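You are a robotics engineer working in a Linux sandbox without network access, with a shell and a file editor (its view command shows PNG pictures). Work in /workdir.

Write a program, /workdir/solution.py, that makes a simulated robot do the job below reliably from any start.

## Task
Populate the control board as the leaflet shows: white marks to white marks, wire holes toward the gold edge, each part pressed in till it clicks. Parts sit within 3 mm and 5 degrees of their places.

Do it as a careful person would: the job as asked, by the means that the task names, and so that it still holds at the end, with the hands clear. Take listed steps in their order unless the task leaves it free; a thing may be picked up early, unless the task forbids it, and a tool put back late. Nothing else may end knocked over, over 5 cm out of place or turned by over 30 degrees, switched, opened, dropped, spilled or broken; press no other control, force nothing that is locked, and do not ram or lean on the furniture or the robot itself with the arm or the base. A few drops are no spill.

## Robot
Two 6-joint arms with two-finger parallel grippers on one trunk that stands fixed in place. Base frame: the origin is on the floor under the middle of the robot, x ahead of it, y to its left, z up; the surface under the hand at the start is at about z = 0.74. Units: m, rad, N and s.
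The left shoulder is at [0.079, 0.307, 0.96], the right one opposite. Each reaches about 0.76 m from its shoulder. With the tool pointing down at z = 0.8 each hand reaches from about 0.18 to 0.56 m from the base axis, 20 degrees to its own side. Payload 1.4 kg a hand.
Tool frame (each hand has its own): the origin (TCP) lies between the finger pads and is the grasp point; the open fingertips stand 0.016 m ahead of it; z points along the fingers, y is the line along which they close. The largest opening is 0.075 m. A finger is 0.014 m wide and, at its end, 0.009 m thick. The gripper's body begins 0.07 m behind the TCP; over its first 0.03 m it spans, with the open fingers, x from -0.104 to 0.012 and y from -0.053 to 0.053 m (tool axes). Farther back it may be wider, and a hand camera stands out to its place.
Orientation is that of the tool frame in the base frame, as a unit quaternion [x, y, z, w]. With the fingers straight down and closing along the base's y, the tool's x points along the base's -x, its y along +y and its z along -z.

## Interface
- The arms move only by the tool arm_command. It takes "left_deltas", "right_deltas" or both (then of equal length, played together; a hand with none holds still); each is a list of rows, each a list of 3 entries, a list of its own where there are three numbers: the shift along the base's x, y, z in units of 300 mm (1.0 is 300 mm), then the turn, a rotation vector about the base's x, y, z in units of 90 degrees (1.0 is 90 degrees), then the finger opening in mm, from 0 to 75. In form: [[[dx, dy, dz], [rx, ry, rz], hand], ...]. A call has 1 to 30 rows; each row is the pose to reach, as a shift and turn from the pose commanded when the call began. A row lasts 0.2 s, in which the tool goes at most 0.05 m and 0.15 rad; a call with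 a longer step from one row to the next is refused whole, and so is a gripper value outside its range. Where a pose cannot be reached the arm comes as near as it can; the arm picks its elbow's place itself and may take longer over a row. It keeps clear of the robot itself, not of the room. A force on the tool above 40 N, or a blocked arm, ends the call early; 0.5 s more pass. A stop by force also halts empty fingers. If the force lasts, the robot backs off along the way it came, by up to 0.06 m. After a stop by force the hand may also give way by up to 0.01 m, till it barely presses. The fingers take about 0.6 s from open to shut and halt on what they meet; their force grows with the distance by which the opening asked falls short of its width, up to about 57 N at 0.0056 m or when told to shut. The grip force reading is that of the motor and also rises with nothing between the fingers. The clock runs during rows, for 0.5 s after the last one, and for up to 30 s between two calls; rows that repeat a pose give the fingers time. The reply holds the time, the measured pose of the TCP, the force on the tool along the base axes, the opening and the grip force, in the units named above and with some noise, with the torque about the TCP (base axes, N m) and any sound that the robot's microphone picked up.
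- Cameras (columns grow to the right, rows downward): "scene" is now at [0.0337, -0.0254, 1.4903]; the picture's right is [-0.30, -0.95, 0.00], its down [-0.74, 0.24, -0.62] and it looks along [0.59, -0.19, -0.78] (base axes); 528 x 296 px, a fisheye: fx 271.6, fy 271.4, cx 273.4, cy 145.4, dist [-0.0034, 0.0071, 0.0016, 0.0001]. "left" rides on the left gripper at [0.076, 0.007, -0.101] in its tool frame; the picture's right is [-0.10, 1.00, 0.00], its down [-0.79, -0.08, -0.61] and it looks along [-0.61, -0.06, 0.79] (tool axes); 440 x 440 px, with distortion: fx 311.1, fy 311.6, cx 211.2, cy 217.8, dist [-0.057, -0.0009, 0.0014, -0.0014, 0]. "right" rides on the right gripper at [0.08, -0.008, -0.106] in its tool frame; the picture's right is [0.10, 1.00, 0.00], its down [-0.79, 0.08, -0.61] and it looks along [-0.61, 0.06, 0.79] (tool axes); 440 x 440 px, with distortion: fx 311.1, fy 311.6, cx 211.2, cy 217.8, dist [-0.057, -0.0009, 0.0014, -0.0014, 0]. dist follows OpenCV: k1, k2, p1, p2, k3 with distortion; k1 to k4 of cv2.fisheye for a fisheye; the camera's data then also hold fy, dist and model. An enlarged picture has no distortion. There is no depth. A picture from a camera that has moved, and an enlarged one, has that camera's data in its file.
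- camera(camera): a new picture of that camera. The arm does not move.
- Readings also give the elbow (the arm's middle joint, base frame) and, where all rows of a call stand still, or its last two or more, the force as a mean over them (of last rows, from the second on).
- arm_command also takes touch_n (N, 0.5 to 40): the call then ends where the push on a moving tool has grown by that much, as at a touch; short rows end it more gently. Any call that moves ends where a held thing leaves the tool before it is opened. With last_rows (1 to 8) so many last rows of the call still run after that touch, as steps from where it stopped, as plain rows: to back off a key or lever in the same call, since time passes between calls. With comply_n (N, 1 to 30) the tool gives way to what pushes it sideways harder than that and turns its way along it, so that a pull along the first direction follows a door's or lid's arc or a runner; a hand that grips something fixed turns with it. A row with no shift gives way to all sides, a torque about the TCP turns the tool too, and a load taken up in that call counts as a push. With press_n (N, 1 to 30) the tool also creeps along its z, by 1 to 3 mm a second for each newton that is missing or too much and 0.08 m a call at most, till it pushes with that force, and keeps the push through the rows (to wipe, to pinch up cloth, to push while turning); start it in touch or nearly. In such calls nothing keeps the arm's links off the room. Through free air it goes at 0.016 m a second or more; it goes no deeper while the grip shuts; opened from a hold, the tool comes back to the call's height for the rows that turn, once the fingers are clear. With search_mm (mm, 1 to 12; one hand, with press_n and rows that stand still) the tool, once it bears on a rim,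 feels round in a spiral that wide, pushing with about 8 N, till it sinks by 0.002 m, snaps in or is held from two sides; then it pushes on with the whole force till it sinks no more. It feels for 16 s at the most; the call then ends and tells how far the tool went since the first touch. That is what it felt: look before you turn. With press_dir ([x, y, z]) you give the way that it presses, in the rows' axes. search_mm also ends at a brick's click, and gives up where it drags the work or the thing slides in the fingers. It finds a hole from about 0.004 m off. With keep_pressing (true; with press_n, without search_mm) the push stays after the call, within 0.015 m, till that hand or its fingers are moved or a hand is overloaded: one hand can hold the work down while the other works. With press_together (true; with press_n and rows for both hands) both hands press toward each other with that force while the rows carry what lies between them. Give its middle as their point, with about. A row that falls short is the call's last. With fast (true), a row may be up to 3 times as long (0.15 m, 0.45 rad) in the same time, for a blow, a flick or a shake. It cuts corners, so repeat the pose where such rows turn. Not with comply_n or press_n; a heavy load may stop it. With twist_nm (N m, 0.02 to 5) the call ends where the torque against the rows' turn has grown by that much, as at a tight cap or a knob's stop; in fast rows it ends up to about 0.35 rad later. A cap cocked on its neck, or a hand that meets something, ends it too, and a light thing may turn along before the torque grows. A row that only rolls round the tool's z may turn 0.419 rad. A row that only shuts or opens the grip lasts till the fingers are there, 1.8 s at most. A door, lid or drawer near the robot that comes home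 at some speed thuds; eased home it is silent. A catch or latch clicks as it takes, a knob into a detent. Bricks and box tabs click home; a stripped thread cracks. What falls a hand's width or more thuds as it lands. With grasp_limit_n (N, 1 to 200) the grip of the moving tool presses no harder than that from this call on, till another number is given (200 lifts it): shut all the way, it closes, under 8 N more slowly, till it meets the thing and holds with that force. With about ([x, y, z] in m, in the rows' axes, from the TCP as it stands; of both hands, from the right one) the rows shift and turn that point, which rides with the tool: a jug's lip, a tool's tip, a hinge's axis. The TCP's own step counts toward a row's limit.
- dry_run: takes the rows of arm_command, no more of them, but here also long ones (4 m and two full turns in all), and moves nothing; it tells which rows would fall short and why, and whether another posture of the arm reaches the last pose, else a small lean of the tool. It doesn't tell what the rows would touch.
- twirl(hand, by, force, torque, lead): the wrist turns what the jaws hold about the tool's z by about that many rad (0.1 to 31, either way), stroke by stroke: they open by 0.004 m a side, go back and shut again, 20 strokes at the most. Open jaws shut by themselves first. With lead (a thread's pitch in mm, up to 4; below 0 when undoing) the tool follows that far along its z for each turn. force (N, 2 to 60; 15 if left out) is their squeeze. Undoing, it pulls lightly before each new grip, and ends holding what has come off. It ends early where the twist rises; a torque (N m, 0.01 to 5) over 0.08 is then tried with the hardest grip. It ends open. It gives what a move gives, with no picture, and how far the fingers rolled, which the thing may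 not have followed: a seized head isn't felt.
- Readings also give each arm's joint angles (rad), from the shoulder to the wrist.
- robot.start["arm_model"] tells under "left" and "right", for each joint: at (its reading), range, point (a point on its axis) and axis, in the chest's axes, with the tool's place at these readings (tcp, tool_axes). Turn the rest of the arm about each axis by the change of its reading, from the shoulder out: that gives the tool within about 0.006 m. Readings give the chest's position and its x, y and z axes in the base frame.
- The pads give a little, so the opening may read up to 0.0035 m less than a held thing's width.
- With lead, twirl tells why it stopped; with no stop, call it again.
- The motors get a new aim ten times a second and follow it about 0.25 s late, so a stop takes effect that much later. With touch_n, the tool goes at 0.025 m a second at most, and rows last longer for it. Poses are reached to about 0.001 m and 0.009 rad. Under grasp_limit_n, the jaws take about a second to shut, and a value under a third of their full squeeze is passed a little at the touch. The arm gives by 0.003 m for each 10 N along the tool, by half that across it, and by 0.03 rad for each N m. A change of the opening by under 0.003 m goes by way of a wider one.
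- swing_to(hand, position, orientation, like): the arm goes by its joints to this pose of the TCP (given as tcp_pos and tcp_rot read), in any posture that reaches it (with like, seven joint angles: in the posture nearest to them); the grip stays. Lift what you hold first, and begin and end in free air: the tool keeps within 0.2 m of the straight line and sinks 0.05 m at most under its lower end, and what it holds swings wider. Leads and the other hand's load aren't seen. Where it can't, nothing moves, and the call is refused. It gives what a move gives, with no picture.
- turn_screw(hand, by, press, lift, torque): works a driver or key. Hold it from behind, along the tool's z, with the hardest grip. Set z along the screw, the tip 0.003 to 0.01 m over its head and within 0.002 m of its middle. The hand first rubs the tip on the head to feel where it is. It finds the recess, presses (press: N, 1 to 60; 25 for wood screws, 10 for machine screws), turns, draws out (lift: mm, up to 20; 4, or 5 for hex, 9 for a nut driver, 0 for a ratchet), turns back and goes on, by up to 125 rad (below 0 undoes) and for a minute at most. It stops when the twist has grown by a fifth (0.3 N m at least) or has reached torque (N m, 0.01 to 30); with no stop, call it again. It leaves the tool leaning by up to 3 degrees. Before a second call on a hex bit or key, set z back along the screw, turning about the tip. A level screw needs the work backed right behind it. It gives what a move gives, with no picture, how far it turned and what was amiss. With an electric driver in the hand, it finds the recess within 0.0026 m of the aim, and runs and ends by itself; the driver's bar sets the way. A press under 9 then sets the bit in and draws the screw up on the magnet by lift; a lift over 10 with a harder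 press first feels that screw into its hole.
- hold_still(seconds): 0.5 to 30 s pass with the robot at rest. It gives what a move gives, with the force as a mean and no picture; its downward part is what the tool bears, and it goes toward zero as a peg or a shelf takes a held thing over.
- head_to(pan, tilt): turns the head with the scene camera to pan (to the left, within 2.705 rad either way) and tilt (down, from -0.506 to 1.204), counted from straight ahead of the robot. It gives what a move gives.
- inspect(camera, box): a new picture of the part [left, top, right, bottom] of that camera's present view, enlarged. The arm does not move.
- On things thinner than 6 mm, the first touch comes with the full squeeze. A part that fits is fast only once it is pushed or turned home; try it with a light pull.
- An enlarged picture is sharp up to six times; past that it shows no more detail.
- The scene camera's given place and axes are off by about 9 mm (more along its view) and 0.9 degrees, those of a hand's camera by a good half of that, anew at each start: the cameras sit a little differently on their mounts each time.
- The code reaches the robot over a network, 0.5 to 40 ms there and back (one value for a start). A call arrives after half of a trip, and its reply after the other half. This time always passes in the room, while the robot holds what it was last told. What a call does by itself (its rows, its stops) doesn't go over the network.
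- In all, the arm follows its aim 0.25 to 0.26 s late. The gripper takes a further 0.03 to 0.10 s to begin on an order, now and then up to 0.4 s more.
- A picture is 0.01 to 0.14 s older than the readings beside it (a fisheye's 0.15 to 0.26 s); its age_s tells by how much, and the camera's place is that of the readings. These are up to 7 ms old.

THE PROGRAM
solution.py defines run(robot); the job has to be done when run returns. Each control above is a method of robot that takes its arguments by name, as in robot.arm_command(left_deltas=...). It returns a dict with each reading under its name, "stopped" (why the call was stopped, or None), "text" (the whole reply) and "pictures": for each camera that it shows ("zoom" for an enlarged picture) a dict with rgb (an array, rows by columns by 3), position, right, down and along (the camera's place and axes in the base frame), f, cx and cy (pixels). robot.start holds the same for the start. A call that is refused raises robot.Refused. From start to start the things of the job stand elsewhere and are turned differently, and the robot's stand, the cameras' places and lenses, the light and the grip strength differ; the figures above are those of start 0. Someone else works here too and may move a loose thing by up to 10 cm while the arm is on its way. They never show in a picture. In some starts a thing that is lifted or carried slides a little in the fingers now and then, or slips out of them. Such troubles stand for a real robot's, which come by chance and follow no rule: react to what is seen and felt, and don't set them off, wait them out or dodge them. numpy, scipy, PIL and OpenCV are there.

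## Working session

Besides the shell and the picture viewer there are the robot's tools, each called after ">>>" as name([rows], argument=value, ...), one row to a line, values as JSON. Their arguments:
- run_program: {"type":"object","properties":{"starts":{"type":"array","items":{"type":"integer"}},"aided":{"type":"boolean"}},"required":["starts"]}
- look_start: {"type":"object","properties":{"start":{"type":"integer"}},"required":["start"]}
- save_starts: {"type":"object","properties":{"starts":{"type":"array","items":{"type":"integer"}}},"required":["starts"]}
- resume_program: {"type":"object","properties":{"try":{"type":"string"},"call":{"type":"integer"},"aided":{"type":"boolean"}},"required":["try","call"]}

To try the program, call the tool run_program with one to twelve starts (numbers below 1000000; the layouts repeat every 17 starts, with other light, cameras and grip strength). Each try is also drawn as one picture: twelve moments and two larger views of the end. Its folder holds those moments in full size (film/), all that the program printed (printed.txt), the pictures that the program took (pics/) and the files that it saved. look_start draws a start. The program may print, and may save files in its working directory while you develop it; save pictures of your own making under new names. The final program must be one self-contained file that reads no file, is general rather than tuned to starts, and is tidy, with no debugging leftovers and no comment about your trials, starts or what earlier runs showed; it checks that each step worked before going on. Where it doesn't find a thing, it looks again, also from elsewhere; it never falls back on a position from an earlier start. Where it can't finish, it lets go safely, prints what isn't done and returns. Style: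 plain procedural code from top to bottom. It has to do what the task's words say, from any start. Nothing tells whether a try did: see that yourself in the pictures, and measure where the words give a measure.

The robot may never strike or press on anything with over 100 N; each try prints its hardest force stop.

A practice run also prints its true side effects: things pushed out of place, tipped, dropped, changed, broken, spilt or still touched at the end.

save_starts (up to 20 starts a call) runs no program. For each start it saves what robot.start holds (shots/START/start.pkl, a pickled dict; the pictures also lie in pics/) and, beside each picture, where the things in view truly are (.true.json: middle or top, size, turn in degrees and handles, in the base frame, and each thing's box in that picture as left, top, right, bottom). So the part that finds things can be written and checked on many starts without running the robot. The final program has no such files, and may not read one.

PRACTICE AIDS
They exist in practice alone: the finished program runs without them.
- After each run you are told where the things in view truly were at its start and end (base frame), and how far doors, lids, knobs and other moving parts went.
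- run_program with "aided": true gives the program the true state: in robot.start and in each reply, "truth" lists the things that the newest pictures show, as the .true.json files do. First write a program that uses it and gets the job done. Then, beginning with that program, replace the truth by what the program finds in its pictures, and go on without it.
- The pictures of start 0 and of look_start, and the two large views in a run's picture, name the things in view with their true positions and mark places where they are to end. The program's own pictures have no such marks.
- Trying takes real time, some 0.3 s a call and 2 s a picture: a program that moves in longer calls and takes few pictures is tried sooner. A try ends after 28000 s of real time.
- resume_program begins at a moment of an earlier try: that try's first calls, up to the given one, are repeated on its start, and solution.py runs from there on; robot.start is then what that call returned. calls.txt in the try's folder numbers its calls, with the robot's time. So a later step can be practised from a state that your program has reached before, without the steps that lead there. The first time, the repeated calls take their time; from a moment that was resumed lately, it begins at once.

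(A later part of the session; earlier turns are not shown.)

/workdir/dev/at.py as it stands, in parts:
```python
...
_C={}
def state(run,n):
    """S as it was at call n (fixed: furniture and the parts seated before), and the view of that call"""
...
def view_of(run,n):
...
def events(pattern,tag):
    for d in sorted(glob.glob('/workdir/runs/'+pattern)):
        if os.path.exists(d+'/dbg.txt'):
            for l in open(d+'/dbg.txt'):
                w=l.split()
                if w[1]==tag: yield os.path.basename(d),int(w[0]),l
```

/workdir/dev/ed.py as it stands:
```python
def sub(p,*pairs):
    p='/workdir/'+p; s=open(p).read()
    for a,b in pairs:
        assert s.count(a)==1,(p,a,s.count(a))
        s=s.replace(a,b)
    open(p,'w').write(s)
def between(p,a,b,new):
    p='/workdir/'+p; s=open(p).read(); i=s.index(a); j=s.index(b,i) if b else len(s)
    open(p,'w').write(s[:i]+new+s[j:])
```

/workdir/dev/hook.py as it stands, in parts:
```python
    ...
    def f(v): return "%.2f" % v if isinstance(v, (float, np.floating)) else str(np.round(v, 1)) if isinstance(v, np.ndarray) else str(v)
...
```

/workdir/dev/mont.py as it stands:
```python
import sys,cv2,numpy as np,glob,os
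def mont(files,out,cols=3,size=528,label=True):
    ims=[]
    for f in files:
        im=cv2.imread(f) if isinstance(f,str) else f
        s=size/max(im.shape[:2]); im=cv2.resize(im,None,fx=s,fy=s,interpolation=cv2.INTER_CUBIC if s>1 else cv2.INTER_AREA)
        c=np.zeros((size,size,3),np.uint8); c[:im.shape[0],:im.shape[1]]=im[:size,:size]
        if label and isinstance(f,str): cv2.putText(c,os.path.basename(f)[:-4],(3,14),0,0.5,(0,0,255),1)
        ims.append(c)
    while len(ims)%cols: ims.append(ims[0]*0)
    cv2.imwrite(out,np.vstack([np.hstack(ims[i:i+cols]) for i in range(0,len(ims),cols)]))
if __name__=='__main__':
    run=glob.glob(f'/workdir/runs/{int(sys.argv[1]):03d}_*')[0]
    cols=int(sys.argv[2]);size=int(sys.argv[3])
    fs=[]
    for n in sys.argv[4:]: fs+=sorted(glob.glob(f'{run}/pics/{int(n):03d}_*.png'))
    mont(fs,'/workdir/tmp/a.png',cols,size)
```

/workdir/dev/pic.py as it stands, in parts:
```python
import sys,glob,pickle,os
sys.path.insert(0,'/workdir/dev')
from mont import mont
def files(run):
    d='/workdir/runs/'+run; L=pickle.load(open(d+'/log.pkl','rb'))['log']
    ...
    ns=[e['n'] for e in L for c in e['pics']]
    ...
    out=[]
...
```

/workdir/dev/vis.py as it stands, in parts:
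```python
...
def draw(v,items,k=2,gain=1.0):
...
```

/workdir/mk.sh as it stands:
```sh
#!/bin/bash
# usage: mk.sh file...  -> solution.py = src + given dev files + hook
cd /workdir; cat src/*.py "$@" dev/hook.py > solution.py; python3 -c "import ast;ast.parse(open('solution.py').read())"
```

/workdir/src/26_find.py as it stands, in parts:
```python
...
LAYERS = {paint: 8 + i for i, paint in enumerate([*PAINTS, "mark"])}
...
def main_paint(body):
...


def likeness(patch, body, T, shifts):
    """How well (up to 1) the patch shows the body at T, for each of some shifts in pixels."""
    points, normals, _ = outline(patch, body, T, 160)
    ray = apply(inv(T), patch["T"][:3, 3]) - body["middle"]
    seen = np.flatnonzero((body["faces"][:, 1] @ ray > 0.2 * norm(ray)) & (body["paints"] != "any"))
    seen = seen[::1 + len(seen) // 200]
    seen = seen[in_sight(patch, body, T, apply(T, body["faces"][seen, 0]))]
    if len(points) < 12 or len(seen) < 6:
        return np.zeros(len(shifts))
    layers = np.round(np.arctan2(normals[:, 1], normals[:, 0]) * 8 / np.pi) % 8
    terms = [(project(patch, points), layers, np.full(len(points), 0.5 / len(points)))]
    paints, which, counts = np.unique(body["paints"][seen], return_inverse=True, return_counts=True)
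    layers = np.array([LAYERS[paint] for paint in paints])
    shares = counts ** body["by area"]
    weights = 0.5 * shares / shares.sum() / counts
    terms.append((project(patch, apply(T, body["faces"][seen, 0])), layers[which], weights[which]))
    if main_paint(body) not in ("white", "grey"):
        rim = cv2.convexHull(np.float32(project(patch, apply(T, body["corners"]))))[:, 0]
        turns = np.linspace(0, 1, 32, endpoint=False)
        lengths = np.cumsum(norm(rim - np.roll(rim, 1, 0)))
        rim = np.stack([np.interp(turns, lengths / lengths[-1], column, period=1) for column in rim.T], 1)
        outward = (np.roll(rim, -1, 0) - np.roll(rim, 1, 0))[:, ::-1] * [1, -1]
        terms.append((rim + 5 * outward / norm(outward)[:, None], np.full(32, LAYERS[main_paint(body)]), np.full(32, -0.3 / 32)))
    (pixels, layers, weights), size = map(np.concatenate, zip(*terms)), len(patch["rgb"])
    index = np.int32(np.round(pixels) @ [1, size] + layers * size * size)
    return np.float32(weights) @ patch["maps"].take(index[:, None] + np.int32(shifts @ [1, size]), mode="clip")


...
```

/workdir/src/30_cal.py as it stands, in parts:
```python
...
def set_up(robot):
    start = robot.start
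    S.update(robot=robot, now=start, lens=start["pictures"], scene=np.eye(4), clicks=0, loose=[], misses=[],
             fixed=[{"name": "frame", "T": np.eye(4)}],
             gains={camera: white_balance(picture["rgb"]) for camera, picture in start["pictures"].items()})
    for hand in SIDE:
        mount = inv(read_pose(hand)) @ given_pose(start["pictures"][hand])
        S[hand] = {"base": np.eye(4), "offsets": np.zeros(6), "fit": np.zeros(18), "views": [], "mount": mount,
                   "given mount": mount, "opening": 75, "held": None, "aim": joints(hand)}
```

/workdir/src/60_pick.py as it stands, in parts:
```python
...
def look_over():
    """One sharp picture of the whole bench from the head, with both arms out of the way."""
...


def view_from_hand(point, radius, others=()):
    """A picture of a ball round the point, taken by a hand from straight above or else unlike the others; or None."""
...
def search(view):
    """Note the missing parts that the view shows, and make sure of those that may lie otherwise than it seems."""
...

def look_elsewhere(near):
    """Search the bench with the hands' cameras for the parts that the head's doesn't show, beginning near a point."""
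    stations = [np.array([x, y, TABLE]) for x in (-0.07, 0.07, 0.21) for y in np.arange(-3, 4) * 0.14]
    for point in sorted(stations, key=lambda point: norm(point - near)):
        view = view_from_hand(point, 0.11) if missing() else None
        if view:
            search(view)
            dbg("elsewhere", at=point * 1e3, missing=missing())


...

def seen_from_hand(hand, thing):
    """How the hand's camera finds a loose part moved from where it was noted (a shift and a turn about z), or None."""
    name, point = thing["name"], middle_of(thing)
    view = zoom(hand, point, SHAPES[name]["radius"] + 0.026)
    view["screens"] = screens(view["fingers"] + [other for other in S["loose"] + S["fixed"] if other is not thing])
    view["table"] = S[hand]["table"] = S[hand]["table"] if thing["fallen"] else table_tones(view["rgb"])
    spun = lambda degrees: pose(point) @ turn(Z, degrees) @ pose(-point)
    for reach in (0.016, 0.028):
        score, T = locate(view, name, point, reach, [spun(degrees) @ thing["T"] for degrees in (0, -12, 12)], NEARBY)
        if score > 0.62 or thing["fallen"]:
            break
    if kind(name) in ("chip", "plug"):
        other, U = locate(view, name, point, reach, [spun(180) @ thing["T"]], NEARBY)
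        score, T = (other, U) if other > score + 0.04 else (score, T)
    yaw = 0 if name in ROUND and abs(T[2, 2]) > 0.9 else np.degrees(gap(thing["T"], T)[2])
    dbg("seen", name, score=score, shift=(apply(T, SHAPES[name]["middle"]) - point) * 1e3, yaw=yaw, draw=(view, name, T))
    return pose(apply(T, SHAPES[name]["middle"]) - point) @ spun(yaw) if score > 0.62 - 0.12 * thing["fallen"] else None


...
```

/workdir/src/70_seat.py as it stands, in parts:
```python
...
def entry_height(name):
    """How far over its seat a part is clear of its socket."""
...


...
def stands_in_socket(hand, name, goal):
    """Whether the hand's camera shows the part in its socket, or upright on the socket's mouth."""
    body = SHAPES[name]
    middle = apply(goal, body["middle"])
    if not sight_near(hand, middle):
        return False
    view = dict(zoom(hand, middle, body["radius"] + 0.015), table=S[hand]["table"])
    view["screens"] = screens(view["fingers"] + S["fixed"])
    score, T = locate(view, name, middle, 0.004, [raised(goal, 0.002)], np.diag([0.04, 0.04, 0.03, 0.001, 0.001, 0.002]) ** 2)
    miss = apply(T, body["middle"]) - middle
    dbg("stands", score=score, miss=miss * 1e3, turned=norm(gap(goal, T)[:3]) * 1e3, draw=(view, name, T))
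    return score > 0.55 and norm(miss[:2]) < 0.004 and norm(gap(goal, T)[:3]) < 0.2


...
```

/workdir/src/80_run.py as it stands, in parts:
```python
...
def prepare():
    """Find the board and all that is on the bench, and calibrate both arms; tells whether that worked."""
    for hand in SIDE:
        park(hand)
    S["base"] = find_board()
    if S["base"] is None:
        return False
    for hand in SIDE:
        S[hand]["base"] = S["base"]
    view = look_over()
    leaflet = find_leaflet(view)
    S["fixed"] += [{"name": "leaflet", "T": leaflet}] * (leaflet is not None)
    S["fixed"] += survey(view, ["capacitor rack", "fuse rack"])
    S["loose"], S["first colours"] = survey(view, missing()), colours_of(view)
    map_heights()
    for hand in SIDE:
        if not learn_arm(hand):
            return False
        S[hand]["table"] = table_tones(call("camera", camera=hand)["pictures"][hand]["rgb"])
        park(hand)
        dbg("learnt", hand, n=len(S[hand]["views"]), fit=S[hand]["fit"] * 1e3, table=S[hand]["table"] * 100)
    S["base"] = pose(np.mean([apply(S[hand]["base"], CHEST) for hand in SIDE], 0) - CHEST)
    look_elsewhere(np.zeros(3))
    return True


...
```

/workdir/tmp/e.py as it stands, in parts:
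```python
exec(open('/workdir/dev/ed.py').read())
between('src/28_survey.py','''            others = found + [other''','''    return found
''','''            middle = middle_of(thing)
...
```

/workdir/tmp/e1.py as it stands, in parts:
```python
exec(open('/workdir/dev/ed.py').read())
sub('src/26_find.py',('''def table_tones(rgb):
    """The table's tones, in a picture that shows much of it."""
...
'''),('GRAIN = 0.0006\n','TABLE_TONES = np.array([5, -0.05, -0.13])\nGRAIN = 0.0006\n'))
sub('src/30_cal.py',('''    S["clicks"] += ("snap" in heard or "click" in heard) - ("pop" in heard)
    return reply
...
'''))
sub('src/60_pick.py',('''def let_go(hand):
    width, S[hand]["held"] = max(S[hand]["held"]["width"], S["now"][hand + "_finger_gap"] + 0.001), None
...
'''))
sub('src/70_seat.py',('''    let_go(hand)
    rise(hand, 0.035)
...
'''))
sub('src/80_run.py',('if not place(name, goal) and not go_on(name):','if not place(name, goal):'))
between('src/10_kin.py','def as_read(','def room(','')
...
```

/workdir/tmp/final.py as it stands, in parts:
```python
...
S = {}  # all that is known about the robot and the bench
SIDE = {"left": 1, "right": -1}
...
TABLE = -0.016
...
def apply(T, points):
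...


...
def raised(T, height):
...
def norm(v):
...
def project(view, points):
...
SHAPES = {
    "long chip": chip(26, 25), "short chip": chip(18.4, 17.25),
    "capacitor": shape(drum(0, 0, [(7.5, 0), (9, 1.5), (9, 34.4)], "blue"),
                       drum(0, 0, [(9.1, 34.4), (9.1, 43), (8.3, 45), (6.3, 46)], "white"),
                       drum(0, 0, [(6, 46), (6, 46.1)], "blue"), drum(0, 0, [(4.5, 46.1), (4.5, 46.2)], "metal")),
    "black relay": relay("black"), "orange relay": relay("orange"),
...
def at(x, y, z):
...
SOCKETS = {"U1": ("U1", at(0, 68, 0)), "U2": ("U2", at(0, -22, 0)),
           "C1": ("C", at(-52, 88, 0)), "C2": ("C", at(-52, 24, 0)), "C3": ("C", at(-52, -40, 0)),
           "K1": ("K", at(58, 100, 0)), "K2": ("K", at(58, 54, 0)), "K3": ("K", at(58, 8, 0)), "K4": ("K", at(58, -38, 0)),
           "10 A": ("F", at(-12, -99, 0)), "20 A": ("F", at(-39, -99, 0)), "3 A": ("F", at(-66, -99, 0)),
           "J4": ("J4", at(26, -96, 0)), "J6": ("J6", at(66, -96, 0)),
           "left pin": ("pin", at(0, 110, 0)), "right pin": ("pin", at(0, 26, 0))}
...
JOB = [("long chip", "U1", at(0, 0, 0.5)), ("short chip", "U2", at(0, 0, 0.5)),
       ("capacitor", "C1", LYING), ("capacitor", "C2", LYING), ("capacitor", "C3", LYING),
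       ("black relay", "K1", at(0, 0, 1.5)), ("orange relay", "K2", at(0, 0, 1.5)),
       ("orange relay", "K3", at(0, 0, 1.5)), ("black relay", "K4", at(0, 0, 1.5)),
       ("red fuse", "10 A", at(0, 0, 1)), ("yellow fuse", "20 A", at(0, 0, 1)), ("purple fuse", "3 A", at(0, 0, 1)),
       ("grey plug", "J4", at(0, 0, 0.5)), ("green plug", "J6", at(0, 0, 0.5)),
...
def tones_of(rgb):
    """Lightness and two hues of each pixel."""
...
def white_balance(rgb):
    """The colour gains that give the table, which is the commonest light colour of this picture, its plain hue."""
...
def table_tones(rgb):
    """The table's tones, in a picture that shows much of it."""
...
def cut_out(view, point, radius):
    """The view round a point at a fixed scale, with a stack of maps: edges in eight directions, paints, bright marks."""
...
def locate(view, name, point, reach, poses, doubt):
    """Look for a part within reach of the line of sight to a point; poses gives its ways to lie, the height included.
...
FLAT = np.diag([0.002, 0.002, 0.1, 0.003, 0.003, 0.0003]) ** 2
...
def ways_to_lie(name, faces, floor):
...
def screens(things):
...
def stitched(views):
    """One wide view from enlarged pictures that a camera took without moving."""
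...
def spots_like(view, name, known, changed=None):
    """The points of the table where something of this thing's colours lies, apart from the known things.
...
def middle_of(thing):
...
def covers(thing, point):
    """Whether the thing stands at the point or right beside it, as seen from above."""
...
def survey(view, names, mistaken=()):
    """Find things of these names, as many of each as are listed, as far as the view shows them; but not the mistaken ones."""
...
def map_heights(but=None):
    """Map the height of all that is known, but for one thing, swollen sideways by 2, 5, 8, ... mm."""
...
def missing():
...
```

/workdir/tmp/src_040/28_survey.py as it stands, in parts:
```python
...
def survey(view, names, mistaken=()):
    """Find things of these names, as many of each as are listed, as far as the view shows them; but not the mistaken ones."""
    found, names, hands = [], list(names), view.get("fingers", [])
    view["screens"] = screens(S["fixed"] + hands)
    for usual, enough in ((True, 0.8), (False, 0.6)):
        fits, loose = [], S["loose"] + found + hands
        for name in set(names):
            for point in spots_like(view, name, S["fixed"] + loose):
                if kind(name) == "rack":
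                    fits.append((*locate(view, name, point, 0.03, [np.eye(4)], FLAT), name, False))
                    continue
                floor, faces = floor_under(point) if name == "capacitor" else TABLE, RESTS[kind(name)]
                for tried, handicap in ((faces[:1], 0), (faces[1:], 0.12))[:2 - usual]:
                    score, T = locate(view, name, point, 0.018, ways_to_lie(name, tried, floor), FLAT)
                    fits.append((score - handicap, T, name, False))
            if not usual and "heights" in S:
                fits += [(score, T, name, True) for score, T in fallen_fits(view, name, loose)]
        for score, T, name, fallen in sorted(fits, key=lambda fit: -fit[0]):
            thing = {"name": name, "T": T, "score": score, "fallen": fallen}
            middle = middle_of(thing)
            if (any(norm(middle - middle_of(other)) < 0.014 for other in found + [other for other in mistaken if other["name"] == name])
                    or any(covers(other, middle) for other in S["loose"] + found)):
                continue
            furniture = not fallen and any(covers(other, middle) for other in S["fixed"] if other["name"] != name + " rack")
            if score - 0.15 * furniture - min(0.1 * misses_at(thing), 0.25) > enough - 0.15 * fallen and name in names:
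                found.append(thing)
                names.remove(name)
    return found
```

```bash
cd /workdir && cat > tmp/t9.py <<'E'
exec(open('/workdir/dev/at.py').read())
name='black relay'; P=np.array([-0.114,0.070,-0.001])
for run in ('041_start99',):
  state(run,60); L=_C[run][0]['log']
  for n,e in enumerate(L,1):
    if e['name']=='inspect' and e['args']['camera']!='scene' and n>62 and n<600:
        S['now']=[x for x in L[:n] if 'left_tcp_pos' in x][-1]
        for h in SIDE: S[h].update(e['arms'][h])
        v=view_of(run,n); u=project(v,P)
        if (u>10).all() and (u<430).all():
            v=state(run,n); v['screens']=screens(S['fixed']+v['fingers'])
            s,T=locate(v,name,P,0.018,ways_to_lie(name,[0],TABLE),FLAT); print(n,np.round(u),' direct',s,apply(T,SHAPES[name]['middle'])*1e3,v['table'],[np.round(p*1e3) for p in spots_like(v,name,S['fixed']+v['fingers'])])
            if n==67: cv2.imwrite('/workdir/tmp/a.png',draw(v,[(SHAPES[name],T)],2))
E
python3 tmp/t9.py
```

```text
67 [367. 285.]  direct 0.7794668455978484 [-113.7275   69.6573   -1.3423] [ 5.1882 -0.0494 -0.1221] [array([-112.,   61.,   -8.]), array([-148.,    1.,   -8.]), array([-149.,  -19.,   -8.]), array([-148.,   34.,   -8.]), array([-103.,  -38.,   -8.])]
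303 [416. 318.]  direct 0.7002473077857543 [-114.2612   65.3483   -1.3514] [ 4.7184 -0.0551 -0.1383] [array([-121.,   66.,   -8.]), array([-55.,   5.,  -8.]), array([-54., -42.,  -8.]), array([ -7., -36.,  -8.]), array([ 0., 55., -8.])]
308 [414. 305.]  direct 0.7125549572604588 [-112.4459   73.2666   -0.6434] [ 4.7184 -0.0551 -0.1383] [array([-125.,   75.,   -8.]), array([-53.,  12.,  -8.]), array([-51., -44.,  -8.]), array([  0., -32.,  -8.]), array([-9., 12., -8.]), array([-96.,   2.,  -8.]), array([-10., -23.,  -8.])]
496 [227. 391.]  direct 0.8618790014782123 [-113.5038   70.0718   -1.2615] [ 4.6394 -0.0484 -0.1497] [array([-111.,   67.,   -8.]), array([-149.,   28.,   -8.])]
```

```bash
cd /workdir && cat > tmp/t9.py <<'E'
exec(open('/workdir/dev/at.py').read())
name='black relay'; P=np.array([-0.114,0.070,-0.001]); run='041_start99'
for n in (67,496):
    v=state(run,n); S['misses']=[]; v['screens']=screens(S['fixed']+v['fingers'])
    for p in spots_like(v,name,S['fixed']+v['fingers'])[:1]:
        s,T=locate(v,name,p,0.018,ways_to_lie(name,[0],TABLE),FLAT); print(n,p,s,apply(T,SHAPES[name]['middle'])*1e3,[t['name'] for t in S['fixed'] if covers(t,apply(T,SHAPES[name]['middle']))])
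    print([(t['score'],middle_of(t)) for t in survey(v,[name])])
print([(t['name'],np.round(middle_of(t)*1e3),round(float(t.get('score',0)),2)) for t in pickle.loads(_C[run][0]['S'])['loose']])
E
python3 tmp/t9.py; awk '$1>=490 && $1<=500' runs/041_start99/dbg.txt | cut -c1-120
```

```text
67 [-0.112   0.0612 -0.008 ] 0.7802659541619664 [-113.7296   69.6589   -1.3456] []
[(np.float64(0.7802659541619664), array([-0.1137,  0.0697, -0.0013]))]
496 [-0.1106  0.0666 -0.008 ] 0.8551750096150894 [-113.5006   70.0709   -1.2599] []
[(np.float64(0.8551750096150894), array([-0.1135,  0.0701, -0.0013]))]
[('purple fuse', array([ 173., -357.,  -13.]), 0.91), ('yellow fuse', array([224.,  -1., -13.]), 0.88), ('display', array([-91., 363., -11.]), 0.87), ('red fuse', array([ 125., -170.,  -13.]), 0.86), ('spacer', array([  43., -169.,   -2.]), 0.85), ('spacer', array([-123.,  177.,   -2.]), 0.85), ('green plug', array([  81., -197.,   -5.]), 0.85), ('grey plug', array([-109.,   66.,   -5.]), 0.82)]
490 board ok=False
492 survey []
492 elsewhere at=[  70. -140.  -16.] missing=['black relay']
496 survey []
496 elsewhere at=[-70.   0. -16.] missing=['black relay']
499 survey []
499 elsewhere at=[210.   0. -16.] missing=['black relay']
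```

```bash
cd /workdir && cat > dev/sv5.py <<'E'
import sys,collections
exec(open('/workdir/dev/at.py').read())
def dbg(*a,**k): pass
runs=[os.path.basename(r) for p in sys.argv[1:] for r in sorted(glob.glob('/workdir/runs/'+p))]
_locate=locate; FITS=[]
def locate(view,name,*a):
    s,T=_locate(view,name,*a); FITS.append((name,s,apply(T,SHAPES[name]['middle']))); return s,T
out=[]
for run in runs:
    state(run,14); L=_C[run][0]['log']; S['misses']=[]; S.pop('heights')
    if 'gains' not in S: S['gains']={'scene':white_balance(cv2.imread('/workdir/runs/%s/pics/000_scene.png'%run)[...,::-1].copy())}
    ns=[e['n'] for e in L[:20] if e['name']=='inspect' and e['args']['camera']=='scene'][-8:]
    v=stitched([view_of(run,k) for k in ns]); S['fixed']=[t for t in S['fixed'] if 'rack' not in t['name']]
    S['fixed']+=survey(v,["capacitor rack", "fuse rack"]); S['steps']=list(JOB); FITS.clear()
    F=survey(v,missing()); S['loose']=F
    low={n:min(f['score'] for f in F if f['name']==n) for n in {f['name'] for f in F}}
    false={n:max([s for m,s,p in FITS if m==n and all(norm(p-middle_of(f))>0.014 for f in F if f['name']==n)],default=0) for n in low}
    out.append((low,false))
    close=[(n,round(float(low[n]),2),round(float(false[n]),2)) for n in low if low[n]-false[n]<0.08 or low[n]<0.76]
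    if close or missing(): print(run,missing(),close,flush=True)
for n in sorted(out[0][0]):
    print('%-13s'%n,'true',np.round(np.percentile([l[n] for l,f in out if n in l],[0,10,50]),2),'false',np.round(np.percentile([f[n] for l,f in out if n in f],[50,90,100]),2))
E
export OMP_NUM_THREADS=1; (timeout 560 python3 dev/sv5.py '038*' '039*' > tmp/o1.txt 2>&1 &  timeout 560 python3 dev/sv5.py '040*' '041*' > tmp/o2.txt 2>&1; wait); cat tmp/o1.txt tmp/o2.txt
```

```text
038_start51 [] [('short chip', 0.92, 0.87), ('black relay', 0.75, 0.61)]
038_start52 [] [('short chip', 0.93, 0.86)]
038_start53 [] [('grey plug', 0.77, 0.74), ('short chip', 0.92, 0.87), ('green plug', 0.76, 0.0)]
038_start54 [] [('short chip', 0.92, 0.88)]
038_start55 [] [('short chip', 0.92, 0.84)]
038_start56 [] [('short chip', 0.91, 0.88)]
038_start58 [] [('short chip', 0.91, 0.84)]
038_start59 [] [('grey plug', 0.68, 0.77), ('short chip', 0.9, 0.89)]
038_start60 [] [('short chip', 0.92, 0.88)]
038_start61 [] [('short chip', 0.91, 0.85)]
038_start62 [] [('grey plug', 0.81, 0.76), ('short chip', 0.91, 0.85)]
039_start63 [] [('short chip', 0.93, 0.89), ('green plug', 0.73, 0.0)]
039_start64 [] [('short chip', 0.9, 0.86)]
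039_start65 [] [('grey plug', 0.86, 0.82), ('short chip', 0.92, 0.87), ('black relay', 0.73, 0.57)]
039_start66 [] [('short chip', 0.92, 0.86), ('green plug', 0.76, 0.0)]
039_start67 [] [('short chip', 0.93, 0.89)]
040_start77 [] [('short chip', 0.92, 0.87)]
040_start78 [] [('short chip', 0.91, 0.85)]
040_start79 [] [('grey plug', 0.83, 0.75), ('short chip', 0.92, 0.87)]
040_start80 [] [('short chip', 0.91, 0.87), ('green plug', 0.75, 0.0)]
040_start81 [] [('short chip', 0.9, 0.84)]
040_start82 [] [('grey plug', 0.89, 0.83), ('short chip', 0.93, 0.87)]
040_start83 [] [('short chip', 0.93, 0.87)]
040_start84 [] [('short chip', 0.92, 0.86), ('green plug', 0.74, 0.0)]
040_start85 [] [('black relay', 0.74, 0.64), ('short chip', 0.93, 0.87)]
040_start86 [] [('short chip', 0.93, 0.87)]
040_start93 [] [('grey plug', 0.73, 0.73), ('short chip', 0.93, 0.9)]
041_start100 [] [('short chip', 0.91, 0.84), ('green plug', 0.76, 0.0)]
041_start101 [] [('short chip', 0.93, 0.89)]
041_start102 [] [('short chip', 0.92, 0.86), ('spacer', 0.83, 0.79)]
041_start103 [] [('short chip', 0.93, 0.87)]
041_start104 [] [('grey plug', 0.75, 0.77), ('short chip', 0.91, 0.87), ('green plug', 0.75, 0.0)]
```

```bash
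cd /workdir && cat > tmp/t10.py <<'E'
exec(open('/workdir/dev/at.py').read())
def dbg(*a,**k): pass
ims=[]; V={}
for run in ['038_start59','040_start93','041_start104','038_start53','041_start99','040_start82','039_start63','040_start79']:
    state(run,14); L=_C[run][0]['log']; S['misses']=[]; S.pop('heights')
    if 'gains' not in S: S['gains']={'scene':white_balance(cv2.imread('/workdir/runs/%s/pics/000_scene.png'%run)[...,::-1].copy())}
    ns=[e['n'] for e in L[:20] if e['name']=='inspect' and e['args']['camera']=='scene'][-8:]
    v=stitched([view_of(run,k) for k in ns]); v['screens']=screens(S['fixed']); row=[]
    name='green plug' if run=='039_start63' else 'grey plug'
    fits=sorted([locate(v,name,p,0.018,ways_to_lie(name,[0],TABLE),FLAT) for p in spots_like(v,name,S['fixed'])],key=lambda f:-f[0])
    for s,T in (fits*3)[:3]:
        p=cut_out(v,apply(T,SHAPES[name]['middle']),0.03); im=cv2.resize(draw(p,[(SHAPES[name],T)],2),(200,200)); cv2.putText(im,'%s %.2f'%(run[-3:],s),(3,14),0,0.5,(0,255,255)); row.append(im)
    ims.append(np.vstack(row))
cv2.imwrite('/workdir/tmp/a.png',np.hstack(ims))
E
OMP_NUM_THREADS=1 timeout 500 python3 tmp/t10.py
```

```text
(no output)
```

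View /workdir/tmp/a.png

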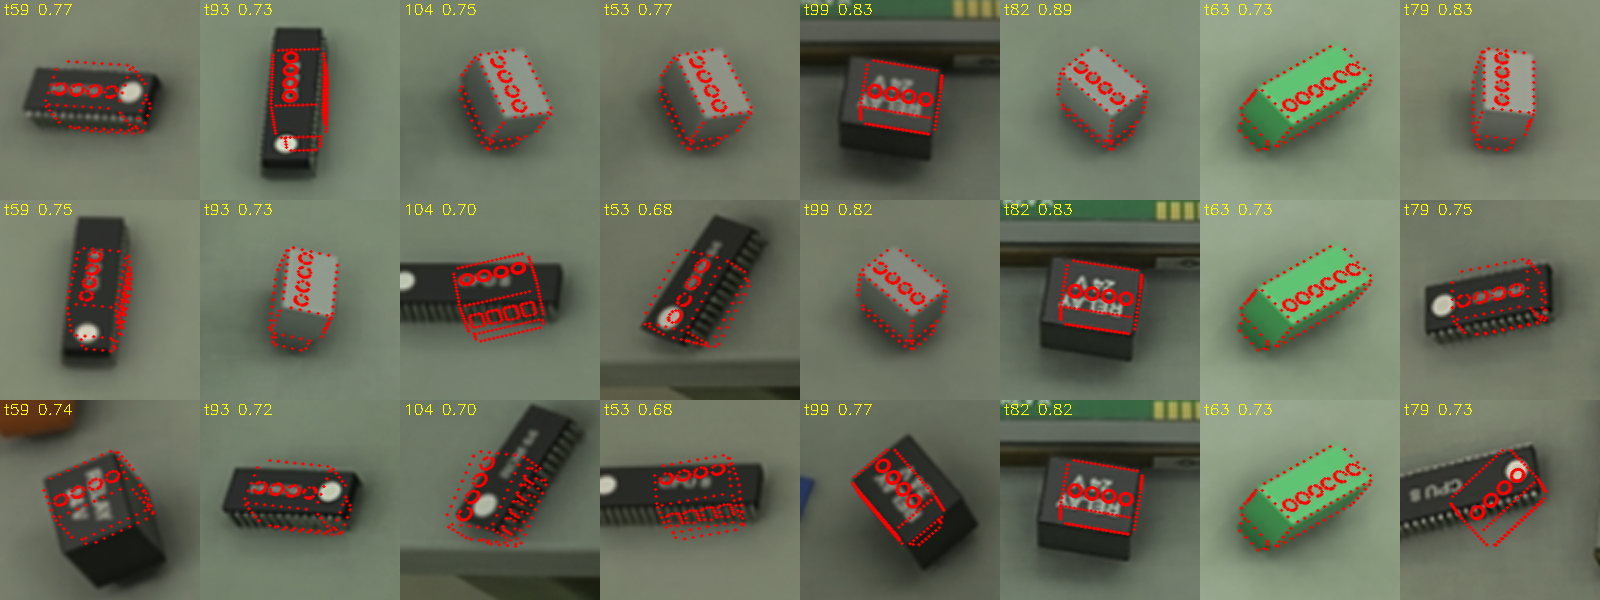

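```bash
cd /workdir && cat > tmp/e2.py <<'E'
exec(open('/workdir/dev/ed.py').read())
sub('src/26_find.py',('''    if main_paint(body) not in ("white", "grey"):
        rim =''','''    if main_paint(body) in ("white", "grey"):  # its top must not be dark
        top = seen[(body["faces"][seen, 1] @ T[2, :3] > 0.7) & (body["paints"][seen] == main_paint(body))]
        terms.append((project(patch, apply(T, body["faces"][top, 0])), 0 * top + LAYERS["black"], 0 * top - 0.3 / (len(top) + 1)))
    else:  # its paint must end at its rim
        rim ='''))
sub('src/28_survey.py',('''    """Find things of these names, as many of each as are listed, as far as the view shows them; but not the mistaken ones."""
    found, names, hands = [], list(names), view.get("fingers", [])
''','''    """Find things of these names, as many of each as are listed, as far as the view shows them; but not the mistaken ones.

    All that looks somewhat like one of them is kept with the view as a hint.
    """
    found, names, hands, hints = [], list(names), view.get("fingers", []), view.setdefault("hints", [])
'''),('''            middle = middle_of(thing)
            if (any(''','''            middle = middle_of(thing)
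            hints += [dict(thing)] * bool(score > 0.5 and not fallen)
            if (any('''))
between('src/60_pick.py','def look_elsewhere(','def seen_from_hand(','''def lies_near(thing, name, point):
    return name in (None, thing["name"]) and norm(middle_of(thing) - point) < 0.025


def follow_hints(hints):
    """Look from a hand where the head saw something like a missing part, even if it took that for another one."""
    for _ in range(5):
        hints = [hint for hint in hints if not any(lies_near(thing, hint["name"], middle_of(hint)) for thing in S["loose"])]
        best = max((hint for hint in hints if hint["name"] in missing()), key=lambda hint: hint["score"], default=None)
        if best is None:
            return
        point = middle_of(best)
        hints = [hint for hint in hints if not lies_near(hint, None, point)]
        view = view_from_hand(point, 0.06)
        if view:
            doubted = [thing for thing in S["loose"] if lies_near(thing, None, point)]
            S["loose"] = [thing for thing in S["loose"] if not lies_near(thing, None, point)]
            search(view)
            S["misses"] += [old for old in doubted if not any(lies_near(new, old["name"], middle_of(old)) for new in S["loose"])]
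            dbg("hint", best["name"], score=best["score"], at=point * 1e3, doubted=[t["name"] for t in doubted], missing=missing())


def look_elsewhere(near, hints):
    """Search the bench with the hands' cameras for the parts that the head's doesn't show, beginning near a point."""
    follow_hints(hints)
    S["searches"] += bool(missing())
    stations = np.array([(x, y, TABLE) for x in (-0.07, 0.07, 0.21) for y in np.arange(-3, 4) * 0.14])
    if S["searches"] % 2 == 0:
        stations += [-0.04, 0.07, 0]
    for point in sorted(stations, key=lambda point: norm(point - near)):
        view = view_from_hand(point, 0.11) if missing() else None
        if view:
            search(view)
            dbg("elsewhere", at=point * 1e3, missing=missing())


def look_again(near):
    """Find all parts that aren't seated yet anew; near is where the last one was."""
    map_heights()
    view, S["loose"] = look_over(), []
    map_heights()
    search(view)
    look_elsewhere(near, view["hints"])


''')
sub('src/80_run.py',('look_elsewhere(np.zeros(3))','look_elsewhere(np.zeros(3), view["hints"])'))
sub('src/30_cal.py',('clicks=0, loose=[]','clicks=0, searches=0, loose=[]'))
E
python3 tmp/e2.py; export OMP_NUM_THREADS=1; (timeout 400 python3 dev/sv5.py '038_start5[1239]' '038_start6[02]' '039_start6[35]' > tmp/o1.txt 2>&1 &  timeout 400 python3 dev/sv5.py '040_start[789][239]' '041_start99' '041_start10[24]' > tmp/o2.txt 2>&1; wait); cat tmp/o1.txt tmp/o2.txt | grep -v -E "fuse|display|capac|orange"; awk '$1>=60 && $1<=170' runs/041_start101/dbg.txt | cut -c1-110 | head -60
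```

```text
038_start51 [] [('black relay', 0.75, 0.61), ('short chip', 0.92, 0.87)]
038_start52 [] [('short chip', 0.93, 0.86)]
038_start53 [] [('short chip', 0.92, 0.87), ('green plug', 0.76, 0.0)]
038_start59 [] [('short chip', 0.9, 0.89), ('grey plug', 0.68, 0.69)]
038_start60 [] [('short chip', 0.92, 0.88)]
040_start79 [] [('short chip', 0.92, 0.87)]
040_start82 [] [('short chip', 0.93, 0.87)]
040_start83 [] [('short chip', 0.93, 0.87)]
040_start93 [] [('grey plug', 0.73, 0.73), ('short chip', 0.93, 0.9)]
041_start99 ['black relay'] [('grey plug', 0.82, 0.82), ('short chip', 0.92, 0.85)]
60 learnt right n=10 fit=[  2.7  11.6   6.1  20.6  20.6 -42.3  -1.9   8.5  -1.9  -7.2  -2.1   6.2   2.8 -16.9 
60 ===== long chip
61 choice left cost=0.38 tilt=0.00 width=16.00 at=[ 70.4 414.9 -11. ]
64 seen long chip score=0.86 shift=[ 0.5 -2.3 -0.5] yaw=-0.67
67 down miss=[-1.6 -0.7 -1.8  0.  -0.4 -0.3] height=6.25 spare=10
68 shut gap=14.50 width=16.00
72 grasp score=0.68 change=[-2.5 13.1 -4.4 -0.5  0.1 -1.2]
77 entered miss=[ 0.2 -1.2  5.7] tilt=-0.75
81 entered miss=[ 0.2 -0.9  5.3] tilt=-0.75
82 pressed force=5 miss=[-3.9 -0.5 -2.6  0.2 -1.5  3.8] felt=[-0.2 -1.6  7.5]
83 pressed force=12 miss=[-2.3  4.6 -2.5 -1.  -0.9 -0.3] felt=[-0.9  1.  12.1]
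84 eased miss=[-0.3 -0.8 -4.5 -0.7 -1.3  3. ] felt=[-2.   0.9  0.8]
87 wiggle travel=4.78
88 pressed force=5 miss=[ 2.2 -4.  -1.5 -0.5 -1.3  1.7] felt=[ 3.2 -3.   8.5]
89 pressed force=12 miss=[ 1.3 -2.  -1.5 -1.  -1.3  0.1] felt=[-0.2 -0.3 13.8]
90 eased miss=[ 4.5 -5.9 -1.5 -0.4 -0.8  3.2] felt=[-3.8  2.3 -2.4]
96 stands score=0.52 miss=[-3.3  0.1 -1.1] turned=88.84
96 left clicked=False
96 LOST
107    fallen long chip score=0.73 share=0.42 at=[-18.6  67.9  14.4]
107 survey [('green plug', 0.78), ('long chip', 0.45)]
115 closer long chip score=0.80 at=[ 0.  67.4 11.3] up=[0.1 0.  1. ] fallen=True
116 choice left cost=0.59 tilt=0.20 width=16.00 at=[ 0.  67.4 11.3]
121 seen long chip score=0.75 shift=[ 0.1  1.3 -0.8] yaw=-0.26
124 down miss=[ 0.7  1.1 -1.6 -1.9  1.4 -0.3] height=7.10 spare=10
126 down again miss=[-2.9 -5.4  2.4 -0.6 -0.7 -0.3]
127 shut gap=13.50 width=16.00
131 grasp score=0.62 change=[-5.3 41.5 -6.9  1.4  0.9 -1.6]
136 entered miss=[1.4 1.8 8.2] tilt=-2.38
141 entered miss=[1.3 1.7 7.7] tilt=-2.38
146 entered miss=[1.3 1.6 7.6] tilt=-2.38
151 entered miss=[1.3 1.1 7.5] tilt=-2.38
155 entered miss=[-3.8 -7.7 10.1] tilt=-2.38
159 entered miss=[1.5 3.1 9.3] tilt=-2.38
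163 entered miss=[2.2 3.3 6.6] tilt=-2.38
164 pressed force=5 miss=[14.2 -9.   2.5  2.1  3.1  5.2] felt=[ 2.5  0.4 10.2]
165       ! snap None []
165 pressed force=12 miss=[17.  -2.4  2.6  1.2  3.5  1.2] felt=[ 0.1  0.4 16.8]
166 eased miss=[20.8 -5.5  2.6  1.6  4.2  4.1] felt=[1.3 0.2 3.4]
169 left clicked=True
169 ===== short chip
170 choice left cost=3.58 tilt=-5.00 width=16.00 at=[-46.5 329.8 -11. ]
```

```bash
cd /workdir && ps aux --sort=-%cpu | head -4 | cut -c1-150; python3 dev/pic.py 4 440 041_start101 d96 d115 d131 d121; grep -h " stands " runs/03[89]*/dbg.txt runs/04*/dbg.txt | sed 's/.*score=//' | cut -c1-4 | sort | uniq -c | tr '\n' ' '
```

```text
USER       PID %CPU %MEM    VSZ   RSS TTY      STAT START   TIME COMMAND
root         1  0.8  0.3  68020 13512 ?        S<Ll 16:17   2:34 /process_api --firecracker-init --addr 0.0.0.0:2024 --max-ws-buffer-size 32768 --bloc
root      4161  0.5  0.0      0     0 ?        I    20:54   0:06 [kdamond.0]
      1 0.52       1 0.56       1 0.64       1 0.69       1 0.70       3 0.72       3 0.73       7 0.74       1 0.75       5 0.76       2 0.78       4 0.79       1 0.80       4 0.81       2 0.82       2 0.83       5 0.84       1 0.85       1 0.86       1 0.96 
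```

View /workdir/tmp/a.png

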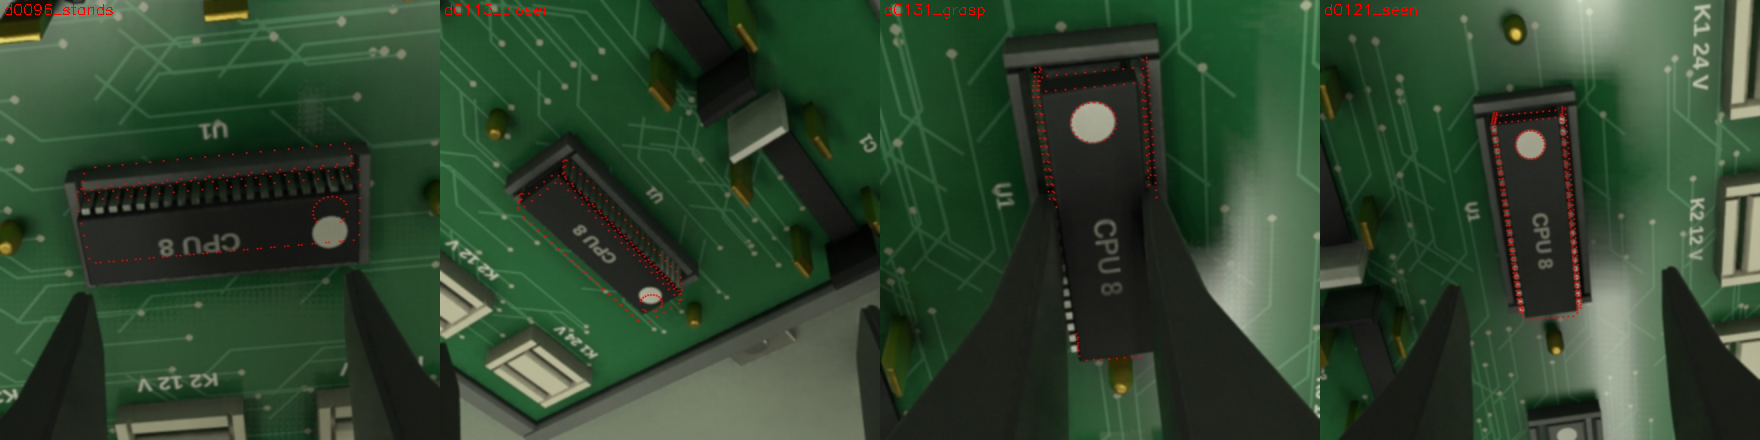

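```bash
cd /workdir && python3 - <<'E'
exec(open('/workdir/dev/ed.py').read())
sub('src/70_seat.py',('''    score, T = locate(view, name, middle, 0.004, [raised(goal, 0.002)], np.diag([0.04, 0.04, 0.03, 0.001, 0.001, 0.002]) ** 2)
''','''    doubt = np.diag([0.04, 0.04, 0.03, 0.001, 0.001, 0.002]) ** 2
    score, T = max((locate(view, name, middle + height * Z, 0.0025, [raised(goal, height)], doubt)
                    for height in np.linspace(0, entry_height(name), 4)), key=lambda fit: fit[0])
'''))
E
cat > tmp/t11.py <<'E'
exec(open('/workdir/dev/at.py').read())
import time
def sight_near(*a): return True
def zoom(*a): return V
for run,n,l in list(events('041*','stands'))+list(events('040_start84','stands')):
    V=state(run,n); name,s,p=S['steps'][0]; hand=_C[run][0]['log'][n-1]['args']['camera']
    print(run[-3:],name,l.strip()[11:],'|',end=' '); stands_in_socket(hand,name,SOCKETS[s][1]@p)
run='041_start99'; state(run,14); L=_C[run][0]['log']; S['misses']=[]; S.pop('heights')
t=time.time()
v=stitched([view_of(run,k) for k in range(7,15)]); v['screens']=screens(S['fixed'])
s,T=locate(v,'grey plug',np.array([-0.109,0.066,-0.005]),0.018,ways_to_lie('grey plug',[0],TABLE),FLAT); print(s,time.time()-t)
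p=cut_out(v,np.array([-0.109,0.066,0.005]),0.02); u=np.int32(project(p,[-0.109,0.066,0.006])); tn=tones_of(p['rgb'])-table_tones(p['rgb'])
print(table_tones(p['rgb']),np.percentile(tn[u[1]-8:u[1]+8,u[0]-12:u[0]+12].reshape(-1,3),[10,50,90],axis=0))
E
OMP_NUM_THREADS=1 timeout 500 python3 tmp/t11.py | cut -c1-200
```

```text
101 long chip core=0.52 miss=[-3.3  0.1 -1.1] turned=88.84 | stands {'score': np.float64(0.72), 'miss': array([ 0.19, -0.26,  0.92]), 'turned': np.float64(7.72)}
101 short chip score=0.80 miss=[0.3 0.8 1.5] turned=77.22 | stands {'score': np.float64(0.8), 'miss': array([ 0.77,  1.43, -0.06]), 'turned': np.float64(69.61)}
103 long chip core=0.74 miss=[ 0.6 -0.4  2.9] turned=4.83 | stands {'score': np.float64(0.76), 'miss': array([ 0.45, -0.41,  3.06]), 'turned': np.float64(14.97)}
103 capacitor score=0.82 miss=[1.5 0.4 3. ] turned=19.13 | stands {'score': np.float64(0.82), 'miss': array([1.13, 0.04, 3.47]), 'turned': np.float64(14.22)}
104 capacitor score=0.84 miss=[ 0.9 -1.7  3.8] turned=30.51 | stands {'score': np.float64(0.84), 'miss': array([ 0.85, -1.73,  3.76]), 'turned': np.float64(31.05)}
t95 capacitor score=0.81 miss=[2.1 0.5 1.1] turned=17.74 | stands {'score': np.float64(0.82), 'miss': array([2.89, 1.06, 0.37]), 'turned': np.float64(32.24)}
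t95 capacitor score=0.81 miss=[-0.5 -0.4  3.6] turned=37.84 | stands {'score': np.float64(0.81), 'miss': array([-0.27, -0.77,  2.78]), 'turned': np.float64(39.1)}
t96 capacitor score=0.84 miss=[-0.5  0.8  4.1] turned=58.52 | stands {'score': np.float64(0.86), 'miss': array([-0.44,  0.79,  4.06]), 'turned': np.float64(77.0)}
t97 long chip score=0.56 miss=[-1.6 -0.5  2.1] turned=107.24 | stands {'score': np.float64(0.71), 'miss': array([ 0.22, -0.36,  1.6 ]), 'turned': np.float64(2.37)}
t97 capacitor score=0.84 miss=[-0.3 -0.   3.2] turned=10.64 | stands {'score': np.float64(0.84), 'miss': array([-0.23, -0.06,  3.14]), 'turned': np.float64(9.99)}
t98 long chip core=0.73 miss=[-0.8 -0.6  3.8] turned=23.75 | stands {'score': np.float64(0.73), 'miss': array([-0.86, -0.62,  3.94]), 'turned': np.float64(25.18)}
t99 capacitor score=0.84 miss=[-0.8 -1.   2.7] turned=10.36 | stands {'score': np.float64(0.83), 'miss': array([-1.12, -0.98,  3.35]), 'turned': np.float64(9.65)}
t99 capacitor score=0.79 miss=[-0.3  1.   1.2] turned=29.04 | stands {'score': np.float64(0.8), 'miss': array([-0.17,  1.15,  0.83]), 'turned': np.float64(23.15)}
t84 long chip core=0.72 miss=[-0.1  0.1  2. ] turned=10.39 | stands {'score': np.float64(0.72), 'miss': array([0.03, 0.2 , 1.72]), 'turned': np.float64(10.05)}
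t84 short chip score=0.73 miss=[-0.   0.2  3.1] turned=41.32 | stands {'score': np.float64(0.76), 'miss': array([1.68, 0.44, 6.55]), 'turned': np.float64(82.08)}
t84 black relay score=0.84 miss=[0.8 1.3 4. ] turned=78.55 | stands {'score': np.float64(0.84), 'miss': array([0.6 , 1.6 , 4.33]), 'turned': np.float64(74.96)}
t84 black relay score=0.82 miss=[ 1.2 -2.7  1.3] turned=175.49 | stands {'score': np.float64(0.82), 'miss': array([ 1.17, -2.62,  1.42]), 'turned': np.float64(176.13)}Traceback (most recent call last):
  File "/workdir/tmp/t11.py", line 10, in <module>
    v=stitched([view_of(run,k) for k in range(7,15)]); v['screens']=screens(S['fixed'])
  File "/workdir/src/28_survey.py", line 36, in stitched
    f = max(view["f"] for view in views)
  File "/workdir/src/28_survey.py", line 36, in <genexpr>
    f = max(view["f"] for view in views)
            ~~~~^^^^^
TypeError: 'NoneType' object is not subscriptable
```

```bash
cd /workdir && cat > tmp/t11.py <<'E'
exec(open('/workdir/dev/at.py').read())
import time
run='041_start99'; state(run,14); L=_C[run][0]['log']; S['misses']=[]; S.pop('heights')
ns=[e['n'] for e in L[:20] if e['name']=='inspect' and e['args']['camera']=='scene'][-8:]
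v=stitched([view_of(run,k) for k in ns]); v['screens']=screens(S['fixed']); t=time.time()
s,T=locate(v,'grey plug',np.array([-0.109,0.066,-0.005]),0.018,ways_to_lie('grey plug',[0],TABLE),FLAT); print(s,time.time()-t)
for P in ([-0.109,0.066,0.006],[0.162,-0.006,0.006]):
    p=cut_out(v,np.array(P),0.037); u=np.int32(project(p,P)); tn=tones_of(p['rgb'])-table_tones(p['rgb'])
    print(table_tones(p['rgb']),np.percentile(tn[u[1]-8:u[1]+8,u[0]-12:u[0]+12].reshape(-1,3),[10,50,90],axis=0))
print(table_tones(v['rgb']))
E
OMP_NUM_THREADS=1 timeout 500 python3 tmp/t11.py | cut -c1-200
```

```text
0.815261038633052 0.4742758274078369
[ 4.6081 -0.0463 -0.0987] [[-0.2574  0.0203  0.0239]
 [-0.1001  0.0303  0.0324]
 [ 0.2504  0.0397  0.0495]]
[ 4.825  -0.0522 -0.1239] [[0.033  0.0188 0.025 ]
 [0.1286 0.024  0.0561]
 [0.1519 0.0279 0.0684]]
[ 4.756  -0.057  -0.1249]
```

```bash
cd /workdir && ./mk.sh && python3 dev/final.py tmp/final.py
```

```text
unused local survey hints
2054 lines; longest 147 ; over 130: 15
```

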